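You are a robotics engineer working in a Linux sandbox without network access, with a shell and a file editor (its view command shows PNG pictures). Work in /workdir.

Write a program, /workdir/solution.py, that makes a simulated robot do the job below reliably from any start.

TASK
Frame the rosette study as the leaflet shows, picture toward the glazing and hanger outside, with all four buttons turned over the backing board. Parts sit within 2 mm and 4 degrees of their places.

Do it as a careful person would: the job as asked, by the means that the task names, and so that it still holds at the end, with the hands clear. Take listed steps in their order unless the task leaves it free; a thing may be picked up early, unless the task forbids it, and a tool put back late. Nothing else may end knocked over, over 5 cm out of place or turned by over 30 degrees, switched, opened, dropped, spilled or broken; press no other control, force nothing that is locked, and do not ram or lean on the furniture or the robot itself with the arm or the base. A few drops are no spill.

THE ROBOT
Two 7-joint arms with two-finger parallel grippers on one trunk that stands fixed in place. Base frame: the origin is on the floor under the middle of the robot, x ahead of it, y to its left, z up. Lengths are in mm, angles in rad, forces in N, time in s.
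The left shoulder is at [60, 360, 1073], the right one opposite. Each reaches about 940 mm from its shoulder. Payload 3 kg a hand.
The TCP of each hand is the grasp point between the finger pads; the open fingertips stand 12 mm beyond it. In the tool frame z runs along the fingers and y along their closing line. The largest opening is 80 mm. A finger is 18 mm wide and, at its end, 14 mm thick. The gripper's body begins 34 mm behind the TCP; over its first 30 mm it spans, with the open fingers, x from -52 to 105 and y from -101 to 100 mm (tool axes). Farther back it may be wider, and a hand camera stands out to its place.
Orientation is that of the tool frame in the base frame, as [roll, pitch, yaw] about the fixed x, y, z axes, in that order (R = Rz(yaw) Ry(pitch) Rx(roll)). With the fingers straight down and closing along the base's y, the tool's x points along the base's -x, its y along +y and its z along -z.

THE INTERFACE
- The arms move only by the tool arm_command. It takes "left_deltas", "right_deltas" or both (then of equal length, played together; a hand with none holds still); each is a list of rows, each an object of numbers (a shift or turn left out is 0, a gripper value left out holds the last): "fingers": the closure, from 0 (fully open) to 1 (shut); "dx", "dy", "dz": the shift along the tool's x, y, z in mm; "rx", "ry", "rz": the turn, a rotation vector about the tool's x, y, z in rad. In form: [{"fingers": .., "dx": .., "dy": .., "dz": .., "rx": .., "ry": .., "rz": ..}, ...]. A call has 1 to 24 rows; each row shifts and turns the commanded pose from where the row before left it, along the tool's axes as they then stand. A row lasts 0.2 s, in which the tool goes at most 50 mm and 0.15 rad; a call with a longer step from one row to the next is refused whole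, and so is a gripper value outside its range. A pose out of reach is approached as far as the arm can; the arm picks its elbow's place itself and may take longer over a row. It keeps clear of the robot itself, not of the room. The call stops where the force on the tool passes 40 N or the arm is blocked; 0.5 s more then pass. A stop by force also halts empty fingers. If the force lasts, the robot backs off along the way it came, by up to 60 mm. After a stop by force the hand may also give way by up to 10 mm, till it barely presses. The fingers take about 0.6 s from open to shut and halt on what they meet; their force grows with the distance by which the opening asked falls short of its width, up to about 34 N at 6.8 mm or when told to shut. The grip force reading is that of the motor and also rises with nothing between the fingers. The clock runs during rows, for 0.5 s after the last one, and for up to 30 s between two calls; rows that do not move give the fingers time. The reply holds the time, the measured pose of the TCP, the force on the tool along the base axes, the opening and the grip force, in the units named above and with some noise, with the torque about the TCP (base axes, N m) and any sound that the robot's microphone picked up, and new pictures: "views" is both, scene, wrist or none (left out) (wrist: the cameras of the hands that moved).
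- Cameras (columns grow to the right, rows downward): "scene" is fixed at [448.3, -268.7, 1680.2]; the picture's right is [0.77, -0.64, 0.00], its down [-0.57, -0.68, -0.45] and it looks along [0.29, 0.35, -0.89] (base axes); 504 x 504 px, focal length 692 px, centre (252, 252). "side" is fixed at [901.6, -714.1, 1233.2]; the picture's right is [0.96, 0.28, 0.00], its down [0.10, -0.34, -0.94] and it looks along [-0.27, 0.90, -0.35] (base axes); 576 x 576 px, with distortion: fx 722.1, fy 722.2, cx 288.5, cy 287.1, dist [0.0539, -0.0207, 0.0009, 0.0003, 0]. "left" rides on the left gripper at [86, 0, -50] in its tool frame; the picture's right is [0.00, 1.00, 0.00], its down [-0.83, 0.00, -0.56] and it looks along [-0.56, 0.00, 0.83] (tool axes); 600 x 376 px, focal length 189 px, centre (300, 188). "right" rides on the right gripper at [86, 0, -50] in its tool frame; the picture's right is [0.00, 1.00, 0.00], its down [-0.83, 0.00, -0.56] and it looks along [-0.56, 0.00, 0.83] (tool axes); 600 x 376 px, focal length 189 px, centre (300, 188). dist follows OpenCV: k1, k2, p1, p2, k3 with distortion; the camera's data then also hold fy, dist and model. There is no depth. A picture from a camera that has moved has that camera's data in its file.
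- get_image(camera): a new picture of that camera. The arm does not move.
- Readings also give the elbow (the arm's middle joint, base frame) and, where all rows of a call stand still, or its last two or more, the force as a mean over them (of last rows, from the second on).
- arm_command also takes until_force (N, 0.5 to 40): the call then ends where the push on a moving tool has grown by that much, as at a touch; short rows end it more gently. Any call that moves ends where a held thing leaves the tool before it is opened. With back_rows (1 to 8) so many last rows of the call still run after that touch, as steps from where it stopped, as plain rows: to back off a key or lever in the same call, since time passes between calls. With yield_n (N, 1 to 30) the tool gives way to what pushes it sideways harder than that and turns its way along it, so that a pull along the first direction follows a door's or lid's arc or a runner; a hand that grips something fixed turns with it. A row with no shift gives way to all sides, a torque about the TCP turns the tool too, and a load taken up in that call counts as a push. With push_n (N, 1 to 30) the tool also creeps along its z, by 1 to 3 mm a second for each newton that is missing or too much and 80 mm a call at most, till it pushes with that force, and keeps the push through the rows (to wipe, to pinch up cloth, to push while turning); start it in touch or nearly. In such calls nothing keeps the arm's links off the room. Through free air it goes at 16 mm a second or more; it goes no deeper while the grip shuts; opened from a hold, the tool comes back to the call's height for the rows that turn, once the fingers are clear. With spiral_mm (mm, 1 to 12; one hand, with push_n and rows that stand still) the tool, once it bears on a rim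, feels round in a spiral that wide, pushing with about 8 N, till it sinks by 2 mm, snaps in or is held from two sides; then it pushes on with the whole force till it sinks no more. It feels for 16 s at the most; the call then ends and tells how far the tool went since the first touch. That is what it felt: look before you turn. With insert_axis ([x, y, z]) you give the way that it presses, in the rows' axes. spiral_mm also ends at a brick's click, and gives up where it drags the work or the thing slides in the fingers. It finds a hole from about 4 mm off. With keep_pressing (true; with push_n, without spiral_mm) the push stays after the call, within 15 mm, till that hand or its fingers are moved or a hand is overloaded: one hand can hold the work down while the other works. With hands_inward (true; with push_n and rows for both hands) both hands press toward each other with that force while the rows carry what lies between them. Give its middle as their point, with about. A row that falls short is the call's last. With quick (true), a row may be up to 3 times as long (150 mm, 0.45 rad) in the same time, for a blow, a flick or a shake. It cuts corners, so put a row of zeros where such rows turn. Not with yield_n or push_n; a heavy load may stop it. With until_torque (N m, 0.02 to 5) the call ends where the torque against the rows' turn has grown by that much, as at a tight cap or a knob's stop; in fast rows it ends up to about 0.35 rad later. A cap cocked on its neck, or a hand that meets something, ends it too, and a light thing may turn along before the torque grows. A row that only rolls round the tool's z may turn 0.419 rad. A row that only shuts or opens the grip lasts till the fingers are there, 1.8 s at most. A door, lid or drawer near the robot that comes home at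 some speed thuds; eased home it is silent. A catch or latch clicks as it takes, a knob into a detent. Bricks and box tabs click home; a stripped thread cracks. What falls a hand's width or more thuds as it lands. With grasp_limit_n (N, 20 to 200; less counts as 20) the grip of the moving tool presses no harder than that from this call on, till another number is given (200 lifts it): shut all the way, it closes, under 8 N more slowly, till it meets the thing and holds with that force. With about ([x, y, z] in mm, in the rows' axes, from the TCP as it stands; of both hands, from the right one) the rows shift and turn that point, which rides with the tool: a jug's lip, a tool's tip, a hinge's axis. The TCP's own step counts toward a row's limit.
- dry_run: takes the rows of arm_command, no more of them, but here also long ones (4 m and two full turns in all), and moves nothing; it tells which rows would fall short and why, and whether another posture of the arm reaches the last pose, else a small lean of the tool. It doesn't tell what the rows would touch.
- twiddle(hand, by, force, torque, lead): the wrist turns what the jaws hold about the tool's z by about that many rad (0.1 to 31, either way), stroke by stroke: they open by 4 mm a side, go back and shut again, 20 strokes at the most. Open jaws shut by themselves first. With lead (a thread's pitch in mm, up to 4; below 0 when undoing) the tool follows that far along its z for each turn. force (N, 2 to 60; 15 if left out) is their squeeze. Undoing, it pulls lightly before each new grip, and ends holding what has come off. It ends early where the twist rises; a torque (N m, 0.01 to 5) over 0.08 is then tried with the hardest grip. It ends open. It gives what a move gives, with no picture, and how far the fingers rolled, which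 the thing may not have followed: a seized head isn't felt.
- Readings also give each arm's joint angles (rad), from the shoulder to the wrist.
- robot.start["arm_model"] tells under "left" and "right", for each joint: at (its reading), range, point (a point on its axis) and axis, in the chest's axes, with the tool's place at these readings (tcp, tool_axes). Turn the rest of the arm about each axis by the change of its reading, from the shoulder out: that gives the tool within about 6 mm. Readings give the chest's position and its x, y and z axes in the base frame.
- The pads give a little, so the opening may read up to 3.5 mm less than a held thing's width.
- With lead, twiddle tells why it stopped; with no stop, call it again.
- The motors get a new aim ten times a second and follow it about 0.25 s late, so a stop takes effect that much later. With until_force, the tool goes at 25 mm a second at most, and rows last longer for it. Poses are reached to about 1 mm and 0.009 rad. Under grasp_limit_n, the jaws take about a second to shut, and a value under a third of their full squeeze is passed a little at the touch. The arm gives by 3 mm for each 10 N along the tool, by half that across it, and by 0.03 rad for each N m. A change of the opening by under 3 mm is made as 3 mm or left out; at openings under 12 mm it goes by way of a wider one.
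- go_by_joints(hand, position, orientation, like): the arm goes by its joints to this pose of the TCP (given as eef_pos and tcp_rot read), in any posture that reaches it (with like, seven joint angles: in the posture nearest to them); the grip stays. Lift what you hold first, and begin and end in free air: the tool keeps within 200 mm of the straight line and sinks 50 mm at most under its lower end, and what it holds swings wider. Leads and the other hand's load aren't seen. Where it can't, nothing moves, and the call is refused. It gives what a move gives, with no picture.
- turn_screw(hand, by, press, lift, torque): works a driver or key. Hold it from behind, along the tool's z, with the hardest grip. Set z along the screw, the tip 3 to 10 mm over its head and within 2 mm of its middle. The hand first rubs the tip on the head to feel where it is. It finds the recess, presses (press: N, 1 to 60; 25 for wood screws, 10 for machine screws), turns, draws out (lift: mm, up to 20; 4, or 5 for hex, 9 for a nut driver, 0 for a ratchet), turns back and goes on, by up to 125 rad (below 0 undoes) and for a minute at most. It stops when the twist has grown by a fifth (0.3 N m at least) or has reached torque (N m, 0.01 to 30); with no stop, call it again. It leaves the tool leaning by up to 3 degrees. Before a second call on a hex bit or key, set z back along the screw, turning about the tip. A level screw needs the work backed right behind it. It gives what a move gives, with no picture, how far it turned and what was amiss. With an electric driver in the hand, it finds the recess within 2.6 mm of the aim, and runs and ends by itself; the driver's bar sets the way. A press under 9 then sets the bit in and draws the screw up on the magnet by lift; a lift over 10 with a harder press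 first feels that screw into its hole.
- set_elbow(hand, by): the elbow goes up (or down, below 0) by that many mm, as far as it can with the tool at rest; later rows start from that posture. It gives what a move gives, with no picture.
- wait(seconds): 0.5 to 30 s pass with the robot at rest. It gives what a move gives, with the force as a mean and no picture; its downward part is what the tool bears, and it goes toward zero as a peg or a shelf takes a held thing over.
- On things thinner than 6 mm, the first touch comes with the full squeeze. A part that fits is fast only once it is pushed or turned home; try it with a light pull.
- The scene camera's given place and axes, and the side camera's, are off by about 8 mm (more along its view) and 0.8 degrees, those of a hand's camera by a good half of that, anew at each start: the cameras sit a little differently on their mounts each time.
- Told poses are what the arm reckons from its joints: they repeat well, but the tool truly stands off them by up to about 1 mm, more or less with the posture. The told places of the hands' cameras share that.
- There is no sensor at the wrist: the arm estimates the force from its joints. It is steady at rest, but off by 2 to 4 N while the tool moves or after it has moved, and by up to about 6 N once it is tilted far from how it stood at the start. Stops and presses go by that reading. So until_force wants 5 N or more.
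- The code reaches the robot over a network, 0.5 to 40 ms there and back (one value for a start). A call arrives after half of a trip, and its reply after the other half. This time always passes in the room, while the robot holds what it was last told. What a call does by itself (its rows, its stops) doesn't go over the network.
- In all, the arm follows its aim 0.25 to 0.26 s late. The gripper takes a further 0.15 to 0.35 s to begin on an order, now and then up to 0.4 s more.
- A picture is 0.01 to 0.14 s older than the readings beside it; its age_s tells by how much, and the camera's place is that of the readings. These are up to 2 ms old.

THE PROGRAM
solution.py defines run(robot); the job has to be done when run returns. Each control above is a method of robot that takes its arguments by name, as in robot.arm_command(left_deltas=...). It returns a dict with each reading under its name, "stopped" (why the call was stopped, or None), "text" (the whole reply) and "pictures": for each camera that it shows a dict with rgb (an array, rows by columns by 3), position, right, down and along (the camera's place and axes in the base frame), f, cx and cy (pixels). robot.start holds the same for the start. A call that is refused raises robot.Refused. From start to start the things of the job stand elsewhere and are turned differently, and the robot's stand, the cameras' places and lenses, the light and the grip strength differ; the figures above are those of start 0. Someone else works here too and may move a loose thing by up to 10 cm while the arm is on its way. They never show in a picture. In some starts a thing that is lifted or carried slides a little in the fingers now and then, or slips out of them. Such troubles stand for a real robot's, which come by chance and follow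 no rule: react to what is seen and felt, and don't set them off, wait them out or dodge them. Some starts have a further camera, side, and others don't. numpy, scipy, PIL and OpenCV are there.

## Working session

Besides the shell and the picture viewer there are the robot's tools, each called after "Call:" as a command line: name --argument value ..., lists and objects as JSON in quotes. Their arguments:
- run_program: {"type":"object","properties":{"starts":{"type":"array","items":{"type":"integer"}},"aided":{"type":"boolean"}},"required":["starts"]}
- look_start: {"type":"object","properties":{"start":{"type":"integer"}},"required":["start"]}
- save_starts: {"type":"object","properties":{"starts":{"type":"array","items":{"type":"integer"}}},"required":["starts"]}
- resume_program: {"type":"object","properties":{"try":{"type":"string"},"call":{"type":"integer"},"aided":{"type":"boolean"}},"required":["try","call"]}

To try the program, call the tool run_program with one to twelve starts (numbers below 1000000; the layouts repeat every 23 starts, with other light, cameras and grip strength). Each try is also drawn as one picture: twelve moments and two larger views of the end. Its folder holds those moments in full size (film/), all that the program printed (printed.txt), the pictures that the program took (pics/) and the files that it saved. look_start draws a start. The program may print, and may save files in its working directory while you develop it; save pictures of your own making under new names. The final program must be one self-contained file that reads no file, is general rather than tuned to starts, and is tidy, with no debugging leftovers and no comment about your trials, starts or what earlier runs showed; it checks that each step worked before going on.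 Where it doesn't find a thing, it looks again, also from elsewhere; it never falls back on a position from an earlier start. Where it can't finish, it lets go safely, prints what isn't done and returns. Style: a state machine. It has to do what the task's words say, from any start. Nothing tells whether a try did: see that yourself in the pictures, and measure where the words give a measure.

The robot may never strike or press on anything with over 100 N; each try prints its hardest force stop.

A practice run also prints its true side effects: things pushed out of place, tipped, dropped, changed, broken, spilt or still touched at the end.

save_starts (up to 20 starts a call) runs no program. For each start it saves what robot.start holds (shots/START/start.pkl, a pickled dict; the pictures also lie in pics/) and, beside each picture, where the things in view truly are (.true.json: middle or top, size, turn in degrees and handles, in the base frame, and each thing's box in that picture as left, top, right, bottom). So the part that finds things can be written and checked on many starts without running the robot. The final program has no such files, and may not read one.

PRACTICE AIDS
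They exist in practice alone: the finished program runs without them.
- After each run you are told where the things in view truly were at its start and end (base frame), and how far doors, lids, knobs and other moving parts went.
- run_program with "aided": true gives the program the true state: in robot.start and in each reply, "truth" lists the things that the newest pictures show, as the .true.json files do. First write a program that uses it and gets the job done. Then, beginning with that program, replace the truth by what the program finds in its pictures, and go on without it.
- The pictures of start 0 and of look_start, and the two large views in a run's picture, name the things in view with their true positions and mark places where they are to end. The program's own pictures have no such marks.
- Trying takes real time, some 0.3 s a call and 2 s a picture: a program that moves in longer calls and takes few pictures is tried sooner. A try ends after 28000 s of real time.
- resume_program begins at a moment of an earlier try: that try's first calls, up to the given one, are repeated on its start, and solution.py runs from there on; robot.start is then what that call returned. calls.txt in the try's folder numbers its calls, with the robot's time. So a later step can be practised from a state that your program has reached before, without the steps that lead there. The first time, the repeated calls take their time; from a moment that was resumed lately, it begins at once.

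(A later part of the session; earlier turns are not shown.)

```bash
cd /workdir; grep -h "mounting\|touch\|real\|!\|PRINT" runs/010*/out.txt | cut -c1-230; grep -h "see" runs/010_start10/out.txt | cut -c1-230
```

```text
[ 18    24]   mounting [-0.9  1.1 -1.2  0.   0.2  0.1] [0.94, 0.88, 0.94, 0.82] [ 487.5 -283.9  777.2] true [487.0, -285.0, 769.0] yaw -99.0 tilt 0 z [760.0, 778.0]
[ 77    78]   touch short 10.6 True [-4.7, -3.2, 11.5]
[ 83    85]   touch short 10.7 True [0.4, 0.0, -0.8]
[ 89    92]   touch short 10.8 True [-1.7, -0.5, 2.4]
[ 91    94] real 120s cpu 16s
[ 18    22]   mounting [-13.5   0.9  -1.7   0.2   4.8  -7.1] [0.93, 0.82, 0.8, 0.61] [ 441.9 -305.1  777.3] true [442.0, -304.0, 769.0] yaw -94.0 tilt 0 z [760.0, 778.0]
[ 34    40]   ! dry_run right hand would fall short: row 2, 3 (row 2: the arm would meet the robot's body; short by 20.0 mm and 0.035 rad; another posture of the arm reaches the last pose)
[ 35    40]   ! dry_run right hand would fall short: row 5 (row 5: the arm would meet the robot's body; short by 22.0 mm and 0.0 rad; another posture of the arm reaches the last pose)
[ 36    40]   ! dry_run right hand would fall short: row 6 (row 6: the arm would meet the robot's body; short by 20.0 mm and 0.0 rad; another posture of the arm reaches the last pose)
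[ 37    40]   ! dry_run right hand would fall short: row 2, 3, 4 (row 2: the arm would meet the robot's body; short by 32.0 mm and 0.0 rad; another posture of the arm reaches the last pose)
[ 38    40]   ! dry_run right hand would fall short: row 8 (row 8: the arm would meet the robot's body; short by 20.0 mm and 0.0 rad; another posture of the arm reaches the last pose)
[ 39    40]   ! dry_run right hand would fall short: row 2, 3, 4 (row 2: the arm would meet the robot's body; short by 24.0 mm and 0.0 rad; another posture of the arm reaches the last pose)
[ 40    40]   ! dry_run right hand would fall short: row 11 (row 11: the arm would meet the robot's body; short by 19.0 mm and 0.0 rad; another posture of the arm reaches the last pose)
[ 41    40]   ! dry_run right hand would fall short: row 2, 3, 4, 5, 6, 7 (row 2: the arm would meet the robot's body; short by 32.0 mm and 0.0 rad; another posture of the arm reaches the last pose)
[ 42    40]   ! dry_run right hand would fall short: row 8 (row 8: the arm would meet the robot's body; short by 33.0 mm and 0.0 rad; another posture of the arm reaches the last pose)
[ 43    40]   ! dry_run right hand would fall short: row 2, 3, 4, 5, 6, 7 (row 2: the arm would meet the robot's body; short by 28.0 mm and 0.0 rad; another posture of the arm reaches the last pose)
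[ 44    40]   ! dry_run right hand would fall short: row 11 (row 11: the arm would meet the robot's body; short by 29.0 mm and 0.0 rad; another posture of the arm reaches the last pose)
[ 45    40]   ! dry_run right hand would fall short: row 6, 14, 15 (row 6: joint 5, 6 at its end (1 is at the shoulder); short by 35.0 mm and 0.0 rad; another posture of the arm reaches the last pose)
[ 46    40]   ! dry_run right hand would fall short: row 4, 5, 6, 7 (row 4: joint 4, 5 at its end (1 is at the shoulder); short by 22.0 mm and 0.0 rad; another posture of the arm reaches the last pose)
[ 47    40]   ! dry_run right hand would fall short: row 5, 6, 13, 14, 15 (row 5: joint 5, 6 at its end (1 is at the shoulder); short by 20.0 mm and 0.0 rad; another posture of the arm reaches the last pose)
[ 48    40]   ! dry_run right hand would fall short: row 5, 6, 7, 8 (row 5: joint 4, 5, 6 at its end (1 is at the shoulder); short by 5.0 mm and 0.0 rad; another posture of the arm reaches the last pose)
[ 49    40]   ! dry_run right hand would fall short: row 5, 6, 7, 9, 14 (row 5: joint 5, 6 at its end (1 is at the shoulder); short by 27.0 mm and 0.0 rad; another posture of the arm reaches the last pose)
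[ 56    44]   ! dry_run right hand would fall short: row 3, 4, 5, 6 (row 3: joint 5, 6 at its end (1 is at the shoulder); short by 5.0 mm and 0.122 rad; another posture of the arm reaches the last pose)
[ 57    44]   ! dry_run right hand would fall short: row 4, 5, 6, 7 (row 4: joint 5, 6 at its end (1 is at the shoulder); short by 5.0 mm and 0.122 rad; another posture of the arm reaches the last pose)
[ 58    44]   ! dry_run right hand would fall short: row 3, 4, 5, 6, 7 (row 3: joint 5, 6 at its end (1 is at the shoulder); short by 3.0 mm and 0.087 rad; another posture of the arm reaches the last pose)
[ 59    44]   ! dry_run right hand would fall short: row 6, 7, 8, 9, 10 (row 6: joint 5, 6 at its end (1 is at the shoulder); short by 4.0 mm and 0.122 rad; another posture of the arm reaches the last pose)
[ 60    44]   ! dry_run right hand would fall short: row 4, 5, 6, 7, 8, 9 (row 4: joint 5, 6 at its end (1 is at the shoulder); short by 4.0 mm and 0.105 rad; another posture of the arm reaches the last pose)
[ 61    44]   ! dry_run right hand would fall short: row 5, 6, 7, 8, 10, 11 (row 5: joint 5, 6 at its end (1 is at the shoulder); short by 4.0 mm and 0.122 rad; another posture of the arm reaches the last pose)
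[ 62    44]   ! dry_run right hand would fall short: row 3, 4, 5, 6, 7, 8, 9, 10 (row 3: joint 5, 6 at its end (1 is at the shoulder); short by 14.0 mm and 0.017 rad; another posture of the arm reaches the last pose)
[ 63    44]   ! dry_run right hand would fall short: row 5, 9, 10, 11, 12, 13, 14, 15, 16 (row 5: joint 4 at its end (1 is at the shoulder); short by 9.0 mm and 0.0 rad; another posture of the arm reaches the last pose)
[ 64    44]   ! dry_run right hand would fall short: row 4, 5, 6, 7, 8, 9 (row 4: joint 5, 6 at its end (1 is at the shoulder); short by 3.0 mm and 0.07 rad; another posture of the arm reaches the last pose)
[ 65    44]   ! dry_run right hand would fall short: row 8, 9, 10, 11, 14, 15, 16 (row 8: the arm would meet the robot's body; short by 3.0 mm and 0.122 rad; another posture of the arm reaches the last pose)
[ 66    44]   ! dry_run right hand would fall short: row 4, 5, 6, 7, 8, 9, 10, 11 (row 4: joint 5, 6 at its end (1 is at the shoulder); short by 20.0 mm and 0.0 rad; another posture of the arm reaches the last pose)
[ 67    44]   ! dry_run right hand would fall short: row 3, 4, 5, 6, 7, 8, 9, 10, 11, 12 (row 3: joint 5, 6 at its end (1 is at the shoulder); short by 19.0 mm and 0.0 rad; another posture of the arm reaches the last pose)
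[ 68    44]   ! dry_run right hand would fall short: row 5, 6, 7, 8, 9, 10, 11, 16 (row 5: joint 5, 6 at its end (1 is at the shoulder); short by 5.0 mm and 0.0 rad; another posture of the arm reaches the last pose)
[ 69    44]   ! dry_run right hand would fall short: row 3, 4, 5, 6, 7, 8, 9, 10, 11, 12 (row 3: joint 5, 6 at its end (1 is at the shoulder); short by 16.0 mm and 0.0 rad; another posture of the arm reaches the last pose)
[ 70    44]   ! dry_run right hand would fall short: row 5, 6, 7, 8, 9, 10, 11, 12, 18 (row 5: joint 5, 6 at its end (1 is at the shoulder); short by 37.0 mm and 0.0 rad; another posture of the arm reaches the last pose)
[ 71    44]   ! dry_run right hand would fall short: row 4, 5, 6, 7, 8, 9, 10, 11, 12, 13, 20, 21 (row 4: joint 5, 6 at its end (1 is at the shoulder); short by 37.0 mm and 0.0 rad; another posture of the arm reaches the last pose
[ 72    44]   ! dry_run right hand would fall short: row 3, 4, 5, 6, 7, 8 (row 3: joint 1, 3, 5, 6 at its end (1 is at the shoulder); short by 7.0 mm and 0.07 rad; another posture of the arm reaches the last pose)
[ 73    44]   ! dry_run right hand would fall short: row 4, 5, 6, 7, 8, 9 (row 4: joint 1, 3, 5, 6 at its end (1 is at the shoulder); short by 7.0 mm and 0.07 rad; another posture of the arm reaches the last pose)
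[ 74    44]   ! dry_run right hand would fall short: row 4, 5, 6, 7, 8, 9, 11 (row 4: joint 5, 6 at its end (1 is at the shoulder); short by 8.0 mm and 0.105 rad; another posture of the arm reaches the last pose)
[ 75    44]   ! dry_run right hand would fall short: row 6, 7, 8, 9, 10, 11, 12 (row 6: joint 1, 3, 5 at its end (1 is at the shoulder); short by 9.0 mm and 0.14 rad; another posture of the arm reaches the last pose)
[ 76    44]   ! dry_run right hand would fall short: row 4, 5, 6, 7, 8, 9, 10 (row 4: joint 5, 6 at its end (1 is at the shoulder); short by 11.0 mm and 0.14 rad; another posture of the arm reaches the last pose)
[ 77    44]   ! dry_run right hand would fall short: row 6, 7, 8, 9, 10, 11, 12, 13 (row 6: joint 1, 3, 5, 6 at its end (1 is at the shoulder); short by 9.0 mm and 0.14 rad; another posture of the arm reaches the last pose)
[ 78    44]   ! dry_run right hand would fall short: row 4, 5, 6, 7, 8, 9, 10, 11, 12 (row 4: joint 5, 6 at its end (1 is at the shoulder); short by 31.0 mm and 0.0 rad; another posture of the arm reaches the last pose)
[ 79    44]   ! dry_run right hand would fall short: row 5, 9, 10, 11, 12, 13, 15, 16, 17, 18 (row 5: joint 4 at its end (1 is at the shoulder); short by 9.0 mm and 0.0 rad; another posture of the arm reaches the last pose)
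[ 80    44]   ! dry_run right hand would fall short: row 5, 6, 7, 8, 9, 10, 11 (row 5: joint 5, 6 at its end (1 is at the shoulder); short by 6.0 mm and 0.087 rad; another posture of the arm reaches the last pose)
[ 81    44]   ! dry_run right hand would fall short: row 5, 9, 10, 11, 12, 13, 15, 16, 17, 18 (row 5: joint 3, 4, 6 at its end (1 is at the shoulder); short by 15.0 mm and 0.0 rad; another posture of the arm reaches the last pose)
[ 82    44]   ! dry_run right hand would fall short: row 4, 5, 6, 7, 8, 9, 10, 11, 12 (row 4: joint 5, 6 at its end (1 is at the shoulder); short by 29.0 mm and 0.0 rad; another posture of the arm reaches the last pose)
[ 83    44]   ! dry_run right hand would fall short: row 3, 4, 5, 6, 7, 8, 9, 10, 11, 12, 13, 14, 19, 20 (row 3: joint 5, 6 at its end (1 is at the shoulder); short by 8.0 mm and 0.0 rad; another posture of the arm reaches the las
[ 84    44]   ! dry_run right hand would fall short: row 7, 8, 9, 10, 11, 12, 13, 15, 16, 17, 18 (row 7: joint 5, 6 at its end (1 is at the shoulder); short by 3.0 mm and 0.052 rad; another posture of the arm reaches the last pose
[ 85    44]   ! dry_run right hand would fall short: row 4, 5, 6, 7, 8, 9, 10, 11, 12, 13, 14, 21 (row 4: joint 5, 6 at its end (1 is at the shoulder); short by 38.0 mm and 0.017 rad; another posture of the arm reaches the last po
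[ 86    44]   ! dry_run right hand would fall short: row 5, 6, 7, 8, 9, 10, 11, 12, 13, 14, 19, 20 (row 5: joint 5, 6 at its end (1 is at the shoulder); short by 18.0 mm and 0.0 rad; another posture of the arm reaches the last pos
[ 87    44]   ! dry_run right hand would fall short: row 4, 5, 6, 7, 8, 9, 10, 11, 12, 13, 14, 15, 22, 23 (row 4: joint 5, 6 at its end (1 is at the shoulder); short by 23.0 mm and 0.0 rad; another posture of the arm reaches the l
[ 88    44]   ! dry_run right hand would fall short: row 3, 4, 5, 6, 7, 8 (row 3: joint 1, 3, 5 at its end (1 is at the shoulder); short by 10.0 mm and 0.087 rad; another posture of the arm reaches the last pose)
[ 89    44]   ! dry_run right hand would fall short: row 4, 5, 6, 7, 8, 9 (row 4: joint 1, 3, 5 at its end (1 is at the shoulder); short by 8.0 mm and 0.07 rad; another posture of the arm reaches the last pose)
[ 90    44]   ! dry_run right hand would fall short: row 4, 5, 6, 7, 8, 9, 11 (row 4: joint 1, 3, 5 at its end (1 is at the shoulder); short by 8.0 mm and 0.07 rad; another posture of the arm reaches the last pose)
[ 91    44]   ! dry_run right hand would fall short: row 6, 7, 8, 9, 10, 11, 12 (row 6: joint 1, 3, 5 at its end (1 is at the shoulder); short by 13.0 mm and 0.122 rad; another posture of the arm reaches the last pose)
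[ 92    44]   ! dry_run right hand would fall short: row 5, 6, 7, 8, 9, 10, 12 (row 5: joint 5, 6 at its end (1 is at the shoulder); short by 14.0 mm and 0.122 rad; another posture of the arm reaches the last pose)
[ 93    44]   ! dry_run right hand would fall short: row 6, 7, 8, 9, 10, 11, 12, 13 (row 6: joint 1, 3, 5 at its end (1 is at the shoulder); short by 13.0 mm and 0.122 rad; another posture of the arm reaches the last pose)
[ 94    44]   ! dry_run right hand would fall short: row 4, 5, 6, 7, 8, 9, 10, 11, 12, 15, 16 (row 4: joint 5, 6 at its end (1 is at the shoulder); short by 29.0 mm and 0.0 rad; another posture of the arm reaches the last pose)
[ 95    44]   ! dry_run right hand would fall short: row 5, 12, 13, 14, 15, 16, 17, 18 (row 5: joint 4 at its end (1 is at the shoulder); short by 9.0 mm and 0.0 rad; another posture of the arm reaches the last pose)
[ 96    44]   ! dry_run right hand would fall short: row 6, 7, 8, 9, 10, 11, 12, 13, 14 (row 6: joint 5, 6 at its end (1 is at the shoulder); short by 4.0 mm and 0.035 rad; another posture of the arm reaches the last pose)
[ 97    44]   ! dry_run right hand would fall short: row 5, 11, 12, 13, 14, 15, 16, 17, 18 (row 5: joint 3, 4, 6 at its end (1 is at the shoulder); short by 11.0 mm and 0.0 rad; another posture of the arm reaches the last pose)
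[ 98    44]   ! dry_run right hand would fall short: row 4, 5, 6, 7, 8, 9, 10, 11, 12 (row 4: joint 5, 6 at its end (1 is at the shoulder); short by 25.0 mm and 0.0 rad; another posture of the arm reaches the last pose)
[ 99    44]   ! dry_run right hand would fall short: row 3, 4, 5, 6, 7, 8, 9, 10, 11, 12, 13, 14, 18, 19, 20 (row 3: joint 5, 6 at its end (1 is at the shoulder); short by 8.0 mm and 0.0 rad; another posture of the arm reaches the
[100    44]   ! dry_run right hand would fall short: row 9, 10, 11, 12, 13, 18 (row 9: joint 5, 6 at its end (1 is at the shoulder); short by 8.0 mm and 0.087 rad; another posture of the arm reaches the last pose)
[101    44]   ! dry_run right hand would fall short: row 4, 5, 6, 7, 8, 9, 10, 11, 12, 13, 14 (row 4: joint 5, 6 at its end (1 is at the shoulder); short by 38.0 mm and 0.0 rad; another posture of the arm reaches the last pose)
[102    44]   ! dry_run right hand would fall short: row 5, 6, 7, 8, 9, 10, 11, 12, 13, 14, 17 (row 5: joint 5, 6 at its end (1 is at the shoulder); short by 16.0 mm and 0.0 rad; another posture of the arm reaches the last pose)
[103    44]   ! dry_run right hand would fall short: row 4, 5, 6, 7, 8, 9, 10, 11, 12, 13, 14, 15 (row 4: joint 5, 6 at its end (1 is at the shoulder); short by 23.0 mm and 0.0 rad; another posture of the arm reaches the last pose
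[104    44]   ! dry_run right hand would fall short: row 3, 4, 5 (row 3: joint 5, 6 at its end (1 is at the shoulder); short by 3.0 mm and 0.07 rad; another posture of the arm reaches the last pose)
[105    44]   ! dry_run right hand would fall short: row 4, 5, 6 (row 4: joint 5, 6 at its end (1 is at the shoulder); short by 3.0 mm and 0.07 rad; another posture of the arm reaches the last pose)
[106    44]   ! dry_run right hand would fall short: row 4, 5, 6 (row 4: joint 5, 6 at its end (1 is at the shoulder); short by 5.0 mm and 0.105 rad; another posture of the arm reaches the last pose)
[107    44]   ! dry_run right hand would fall short: row 6, 7, 8, 9 (row 6: joint 5, 6 at its end (1 is at the shoulder); short by 4.0 mm and 0.087 rad; another posture of the arm reaches the last pose)
[108    44]   ! dry_run right hand would fall short: row 4, 5, 6, 7, 8 (row 4: joint 5, 6 at its end (1 is at the shoulder); short by 4.0 mm and 0.105 rad; another posture of the arm reaches the last pose)
< truncated lines 77-170 >
...short by 6.0 mm and 0.052 rad; another posture of the arm reaches the last pose)
[212    53]   ! dry_run right hand would fall short: row 3, 4, 5, 6, 7 (row 3: joint 6, 7 at its end (1 is at the shoulder); short by 8.0 mm and 0.087 rad; another posture of the arm reaches the last pose)
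[213    53]   ! dry_run right hand would fall short: row 4, 5, 6, 7, 8 (row 4: joint 5, 6, 7 at its end (1 is at the shoulder); short by 10.0 mm and 0.105 rad; another posture of the arm reaches the last pose)
[214    53]   ! dry_run right hand would fall short: row 5, 6, 7, 8, 9, 10 (row 5: joint 6, 7 at its end (1 is at the shoulder); short by 11.0 mm and 0.105 rad; another posture of the arm reaches the last pose)
[215    53]   ! dry_run right hand would fall short: row 4, 5, 6, 7, 8, 9, 11 (row 4: joint 5, 6 at its end (1 is at the shoulder); short by 12.0 mm and 0.122 rad; another posture of the arm reaches the last pose)
[216    53]   ! dry_run right hand would fall short: row 5, 6, 7, 8, 9, 10, 11 (row 5: joint 6 at its end (1 is at the shoulder); short by 10.0 mm and 0.105 rad; another posture of the arm reaches the last pose)
[217    53]   ! dry_run right hand would fall short: row 3, 4, 5, 6, 7, 8, 9, 10, 12 (row 3: joint 5, 6 at its end (1 is at the shoulder); short by 26.0 mm and 0.0 rad; another posture of the arm reaches the last pose)
[218    53]   ! dry_run right hand would fall short: row 9, 10, 11, 12, 13, 14, 15, 16 (row 9: joint 6, 7 at its end (1 is at the shoulder); short by 12.0 mm and 0.122 rad; another posture of the arm reaches the last pose)
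[219    53]   ! dry_run right hand would fall short: row 4, 5, 6, 7, 8, 9 (row 4: joint 5, 6 at its end (1 is at the shoulder); short by 9.0 mm and 0.087 rad; another posture of the arm reaches the last pose)
[220    53]   ! dry_run right hand would fall short: row 8, 9, 10, 11, 12, 13, 14, 15, 16 (row 8: joint 6 at its end (1 is at the shoulder); short by 9.0 mm and 0.105 rad; another posture of the arm reaches the last pose)
[221    53]   ! dry_run right hand would fall short: row 4, 5, 6, 7, 8, 9, 10, 11, 13 (row 4: joint 5, 6 at its end (1 is at the shoulder); short by 29.0 mm and 0.0 rad; another posture of the arm reaches the last pose)
[222    53]   ! dry_run right hand would fall short: row 3, 4, 5, 6, 7, 8, 9, 10, 11, 12, 14 (row 3: joint 5, 6 at its end (1 is at the shoulder); short by 30.0 mm and 0.0 rad; another posture of the arm reaches the last pose)
[223    53]   ! dry_run right hand would fall short: row 6, 7, 8, 9, 10, 11, 13, 14, 15, 16 (row 6: joint 5, 6 at its end (1 is at the shoulder); short by 11.0 mm and 0.122 rad; another posture of the arm reaches the last pose)
[224    53]   ! dry_run right hand would fall short: row 3, 4, 5, 6, 7, 8, 9, 10, 11, 12, 13, 15 (row 3: joint 5, 6 at its end (1 is at the shoulder); short by 7.0 mm and 0.0 rad; another posture of the arm reaches the last pose)
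[225    53]   ! dry_run right hand would fall short: row 4, 5, 6, 7, 8, 9, 10, 11, 12, 16, 17, 18 (row 4: joint 5, 6 at its end (1 is at the shoulder); short by 4.0 mm and 0.0 rad; another posture of the arm reaches the last pose)
[226    53]   ! dry_run right hand would fall short: row 3, 5, 6, 7, 8, 9, 10, 11, 12, 13, 14, 20, 21 (row 3: joint 6 at its end (1 is at the shoulder); short by 31.0 mm and 0.0 rad; another posture of the arm reaches the last pos
[230    55]   ! dry_run right hand would fall short: row 5 (row 5: joint 6, 7 at its end (1 is at the shoulder); short by 5.0 mm and 0.017 rad; another posture of the arm reaches the last pose)
[231    55]   ! dry_run right hand would fall short: row 6 (row 6: joint 6, 7 at its end (1 is at the shoulder); short by 21.0 mm and 0.087 rad; another posture of the arm reaches the last pose)
[232    55]   ! dry_run right hand would fall short: row 6 (row 6: joint 6, 7 at its end (1 is at the shoulder); short by 21.0 mm and 0.087 rad; another posture of the arm reaches the last pose)
[233    55]   ! dry_run right hand would fall short: row 2, 5 (row 2: joint 4 at its end (1 is at the shoulder); short by 34.0 mm and 0.0 rad; another posture of the arm reaches the last pose)
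[234    55]   ! dry_run right hand would fall short: row 6, 7 (row 6: joint 6, 7 at its end (1 is at the shoulder); short by 15.0 mm and 0.07 rad; another posture of the arm reaches the last pose)
[235    55]   ! dry_run right hand would fall short: row 2, 5 (row 2: joint 4 at its end (1 is at the shoulder); short by 34.0 mm and 0.0 rad; another posture of the arm reaches the last pose)
[236    55]   ! dry_run right hand would fall short: row 5, 6, 7, 8 (row 5: joint 6, 7 at its end (1 is at the shoulder); short by 9.0 mm and 0.035 rad; another posture of the arm reaches the last pose)
[237    55]   ! dry_run right hand would fall short: row 1, 2, 3, 4, 5, 7, 10, 11, 12, 13, 14, 15 (row 1: the arm would meet the robot's body; short by 9.0 mm and 0.0 rad; another posture of the arm reaches the last pose)
[238    55]   ! dry_run right hand would fall short: row 8 (row 8: joint 6, 7 at its end (1 is at the shoulder); short by 26.0 mm and 0.122 rad; another posture of the arm reaches the last pose)
[239    55]   ! dry_run right hand would fall short: row 1, 2, 3, 4, 5, 7, 10, 11, 12, 13, 14, 15 (row 1: the arm would meet the robot's body; short by 9.0 mm and 0.0 rad; another posture of the arm reaches the last pose)
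[240    55]   ! dry_run right hand would fall short: row 6, 7, 8, 9, 14 (row 6: joint 6, 7 at its end (1 is at the shoulder); short by 9.0 mm and 0.035 rad; another posture of the arm reaches the last pose)
[241    55]   ! dry_run right hand would fall short: row 4, 5, 6, 7, 8, 9, 10 (row 4: joint 6, 7 at its end (1 is at the shoulder); short by 21.0 mm and 0.0 rad; another posture of the arm reaches the last pose)
[242    55]   ! dry_run right hand would fall short: row 2, 3, 4, 5, 10, 13, 14, 15 (row 2: the arm would meet the robot's body; short by 11.0 mm and 0.0 rad; another posture of the arm reaches the last pose)
[243    55]   ! dry_run right hand would fall short: row 4, 5, 6, 7, 8, 9, 10 (row 4: joint 6, 7 at its end (1 is at the shoulder); short by 30.0 mm and 0.0 rad; another posture of the arm reaches the last pose)
[244    55]   ! dry_run right hand would fall short: row 5, 8, 9, 10 (row 5: joint 5, 6 at its end (1 is at the shoulder); short by 34.0 mm and 0.0 rad; another posture of the arm reaches the last pose)
[245    55]   ! dry_run right hand would fall short: row 5, 6, 7, 9, 10, 11, 12 (row 5: joint 6, 7 at its end (1 is at the shoulder); short by 35.0 mm and 0.0 rad; another posture of the arm reaches the last pose)
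[252    60]   ! dry_run right hand would fall short: row 3, 4 (row 3: joint 6, 7 at its end (1 is at the shoulder); short by 9.0 mm and 0.087 rad; another posture of the arm reaches the last pose)
[253    60]   ! dry_run right hand would fall short: row 4, 5 (row 4: joint 6, 7 at its end (1 is at the shoulder); short by 9.0 mm and 0.087 rad; another posture of the arm reaches the last pose)
[254    60]   ! dry_run right hand would fall short: row 3, 4, 5 (row 3: joint 6, 7 at its end (1 is at the shoulder); short by 8.0 mm and 0.087 rad; another posture of the arm reaches the last pose)
[255    60]   ! dry_run right hand would fall short: row 6, 7, 8 (row 6: joint 6, 7 at its end (1 is at the shoulder); short by 8.0 mm and 0.105 rad; another posture of the arm reaches the last pose)
[256    60]   ! dry_run right hand would fall short: row 4, 5, 6, 7 (row 4: joint 6, 7 at its end (1 is at the shoulder); short by 12.0 mm and 0.122 rad; another posture of the arm reaches the last pose)
[257    60]   ! dry_run right hand would fall short: row 4, 5, 6 (row 4: joint 6, 7 at its end (1 is at the shoulder); short by 3.0 mm and 0.035 rad; another posture of the arm reaches the last pose)
[258    60]   ! dry_run right hand would fall short: row 3, 4, 5, 6, 7, 8 (row 3: joint 6, 7 at its end (1 is at the shoulder); short by 25.0 mm and 0.0 rad; another posture of the arm reaches the last pose)
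[259    60]   ! dry_run right hand would fall short: row 5, 9, 10, 11, 12, 13, 14 (row 5: joint 4, 7 at its end (1 is at the shoulder); short by 34.0 mm and 0.0 rad; another posture of the arm reaches the last pose)
[260    60]   ! dry_run right hand would fall short: row 4, 5, 6, 7 (row 4: joint 6, 7 at its end (1 is at the shoulder); short by 9.0 mm and 0.122 rad; another posture of the arm reaches the last pose)
[261    60]   ! dry_run right hand would fall short: row 5, 8, 9, 12, 13, 14 (row 5: joint 4, 7 at its end (1 is at the shoulder); short by 31.0 mm and 0.0 rad; another posture of the arm reaches the last pose)
[262    60]   ! dry_run right hand would fall short: row 4, 5, 6, 7, 8, 9 (row 4: joint 6, 7 at its end (1 is at the shoulder); short by 34.0 mm and 0.0 rad; another posture of the arm reaches the last pose)
[263    60]   ! dry_run right hand would fall short: row 3, 4, 5, 6, 7, 8, 9, 10 (row 3: joint 6, 7 at its end (1 is at the shoulder); short by 28.0 mm and 0.0 rad; another posture of the arm reaches the last pose)
[264    60]   ! dry_run right hand would fall short: row 5, 6, 7, 8, 9 (row 5: joint 4, 6, 7 at its end (1 is at the shoulder); short by 34.0 mm and 0.0 rad; another posture of the arm reaches the last pose)
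[265    60]   ! dry_run right hand would fall short: row 3, 4, 5, 6, 7, 8, 9, 10 (row 3: joint 6, 7 at its end (1 is at the shoulder); short by 27.0 mm and 0.0 rad; another posture of the arm reaches the last pose)
[266    60]   ! dry_run right hand would fall short: row 4, 5, 6, 7, 8, 9, 10 (row 4: joint 6, 7 at its end (1 is at the shoulder); short by 25.0 mm and 0.0 rad; another posture of the arm reaches the last pose)
[267    60]   ! dry_run right hand would fall short: row 3, 4, 5, 6, 7, 8, 9, 10, 11 (row 3: joint 6, 7 at its end (1 is at the shoulder); short by 15.0 mm and 0.0 rad; another posture of the arm reaches the last pose)
[268    60]   ! dry_run right hand would fall short: row 3 (row 3: joint 6, 7 at its end (1 is at the shoulder); short by 15.0 mm and 0.087 rad; another posture of the arm reaches the last pose)
[269    60]   ! dry_run right hand would fall short: row 3, 4 (row 3: joint 6, 7 at its end (1 is at the shoulder); short by 3.0 mm and 0.017 rad; another posture of the arm reaches the last pose)
[270    60]   ! dry_run right hand would fall short: row 3, 4 (row 3: joint 6, 7 at its end (1 is at the shoulder); short by 4.0 mm and 0.035 rad; another posture of the arm reaches the last pose)
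[271    60]   ! dry_run right hand would fall short: row 4 (row 4: joint 7 at its end (1 is at the shoulder); short by 11.0 mm and 0.07 rad; another posture of the arm reaches the last pose)
[272    60]   ! dry_run right hand would fall short: row 3, 4, 5 (row 3: joint 6, 7 at its end (1 is at the shoulder); short by 3.0 mm and 0.017 rad; another posture of the arm reaches the last pose)
[273    60]   ! dry_run right hand would fall short: row 4 (row 4: joint 7 at its end (1 is at the shoulder); short by 11.0 mm and 0.07 rad; another posture of the arm reaches the last pose)
[274    60]   ! dry_run right hand would fall short: row 3, 4, 5, 6 (row 3: joint 6, 7 at its end (1 is at the shoulder); short by 26.0 mm and 0.0 rad; another posture of the arm reaches the last pose)
[275    60]   ! dry_run right hand would fall short: row 5, 8, 13 (row 5: joint 4, 7 at its end (1 is at the shoulder); short by 34.0 mm and 0.0 rad; another posture of the arm reaches the last pose)
[276    60]   ! dry_run right hand would fall short: row 5, 6 (row 5: joint 6, 7 at its end (1 is at the shoulder); short by 16.0 mm and 0.122 rad; another posture of the arm reaches the last pose)
[277    60]   ! dry_run right hand would fall short: row 5, 8, 13 (row 5: joint 4, 7 at its end (1 is at the shoulder); short by 34.0 mm and 0.0 rad; another posture of the arm reaches the last pose)
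[278    60]   ! dry_run right hand would fall short: row 4, 5, 6, 7 (row 4: joint 6, 7 at its end (1 is at the shoulder); short by 30.0 mm and 0.0 rad; another posture of the arm reaches the last pose)
[279    60]   ! dry_run right hand would fall short: row 3, 4, 5, 6, 7, 8 (row 3: joint 6, 7 at its end (1 is at the shoulder); short by 29.0 mm and 0.0 rad; another posture of the arm reaches the last pose)
[280    60]   ! dry_run right hand would fall short: row 5, 7, 8 (row 5: joint 4, 7 at its end (1 is at the shoulder); short by 27.0 mm and 0.0 rad; another posture of the arm reaches the last pose)
[281    60]   ! dry_run right hand would fall short: row 3, 4, 5, 6, 7, 8, 9 (row 3: joint 6, 7 at its end (1 is at the shoulder); short by 8.0 mm and 0.0 rad; another posture of the arm reaches the last pose)
[282    60]   ! dry_run right hand would fall short: row 4, 5, 6, 7, 8 (row 4: joint 6, 7 at its end (1 is at the shoulder); short by 21.0 mm and 0.0 rad; another posture of the arm reaches the last pose)
[283    60]   ! dry_run right hand would fall short: row 4, 5, 6, 7, 8, 9, 10 (row 4: joint 6, 7 at its end (1 is at the shoulder); short by 32.0 mm and 0.0 rad; another posture of the arm reaches the last pose)
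[303    81]   touch short 10.4 True [0.2, 1.1, 3.8]
[309    88]   touch short 10.6 True [0.6, 0.7, 2.3]
[311    90] real 146s cpu 19s
[ 15    19] PRINT calibrate: the picture frame isn't in sight
[ 16    19] real 33s cpu 8s
[  9    14]   see frame 0.91 moved 13.9 err [-1.2 -0.7 -0.7  0.3]
[ 12    17]   see frame 0.81 moved 1.1 err [-0.2 -0.9 -0.8  0.3]
[ 15    20]   see frame 0.74 moved 2.6 err [-1.   0.3 -0.6 -0.3]
[ 18    24]   see frame 0.75 moved 2.2 err [-1.7  1.6 -0.8  0.1]
[ 21    31]   see frame 0.81 moved 1.4 err [-2.1  1.2 -0.3  0.1]
[ 24    33]   see frame 0.87 moved 1.5 err [-1.7  1.3 -0.5  0.3]
[ 27    35]   see frame 0.85 moved 1.1 err [-0.6  0.3 -0.3  0.3]
[ 30    37]   see frame 0.91 moved 0.6 err [-1.1 -0.1 -0.3  0.1]
[ 33    39]   see frame 0.93 moved 1.0 err [-1.9 -0.2 -0.4  0.2]
[ 36    43]   see frame 0.96 moved 2.6 err [-2.3 -1.6  0.1  0.3]
[ 39    44]   see frame 0.85 moved 3.0 err [-3.7  1.  -0.4  0.3]
[ 42    46]   see frame 0.93 moved 2.7 err [-3.4  0.3  0.5  0.2]
[ 45    48]   see frame 0.89 moved 1.7 err [-1.9 -0.4  0.3  0.3]
[ 48    50]   see frame 0.89 moved 1.0 err [-1.5  0.1  0.   0. ]
[ 51    53]   see frame 0.92 moved 1.0 err [-1.7  0.2 -0.3  0.3]
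[ 54    54]   see frame 0.72 moved 0.8 err [-1.7 -0.1 -0.6  0. ]
[ 57    57]   see frame 0.84 moved 1.1 err [-1.2 -0.4 -0.2  0.2]
[ 60    59]   see frame 0.81 moved 1.3 err [-1.5 -0.6  0.1  0.1]
[ 63    61]   see frame 0.86 moved 1.6 err [-1.8 -0.8  0.1  0.1]
[ 66    64]   see frame 0.94 moved 1.0 err [-0.8 -0.1 -0.4  0.3]
[ 69    66]   see frame 0.84 moved 1.4 err [-1.2 -0.6 -0.1  0.3]
[ 72    68]   see frame 0.77 moved 1.3 err [-0.5 -0.7 -0.6  0.1]
```

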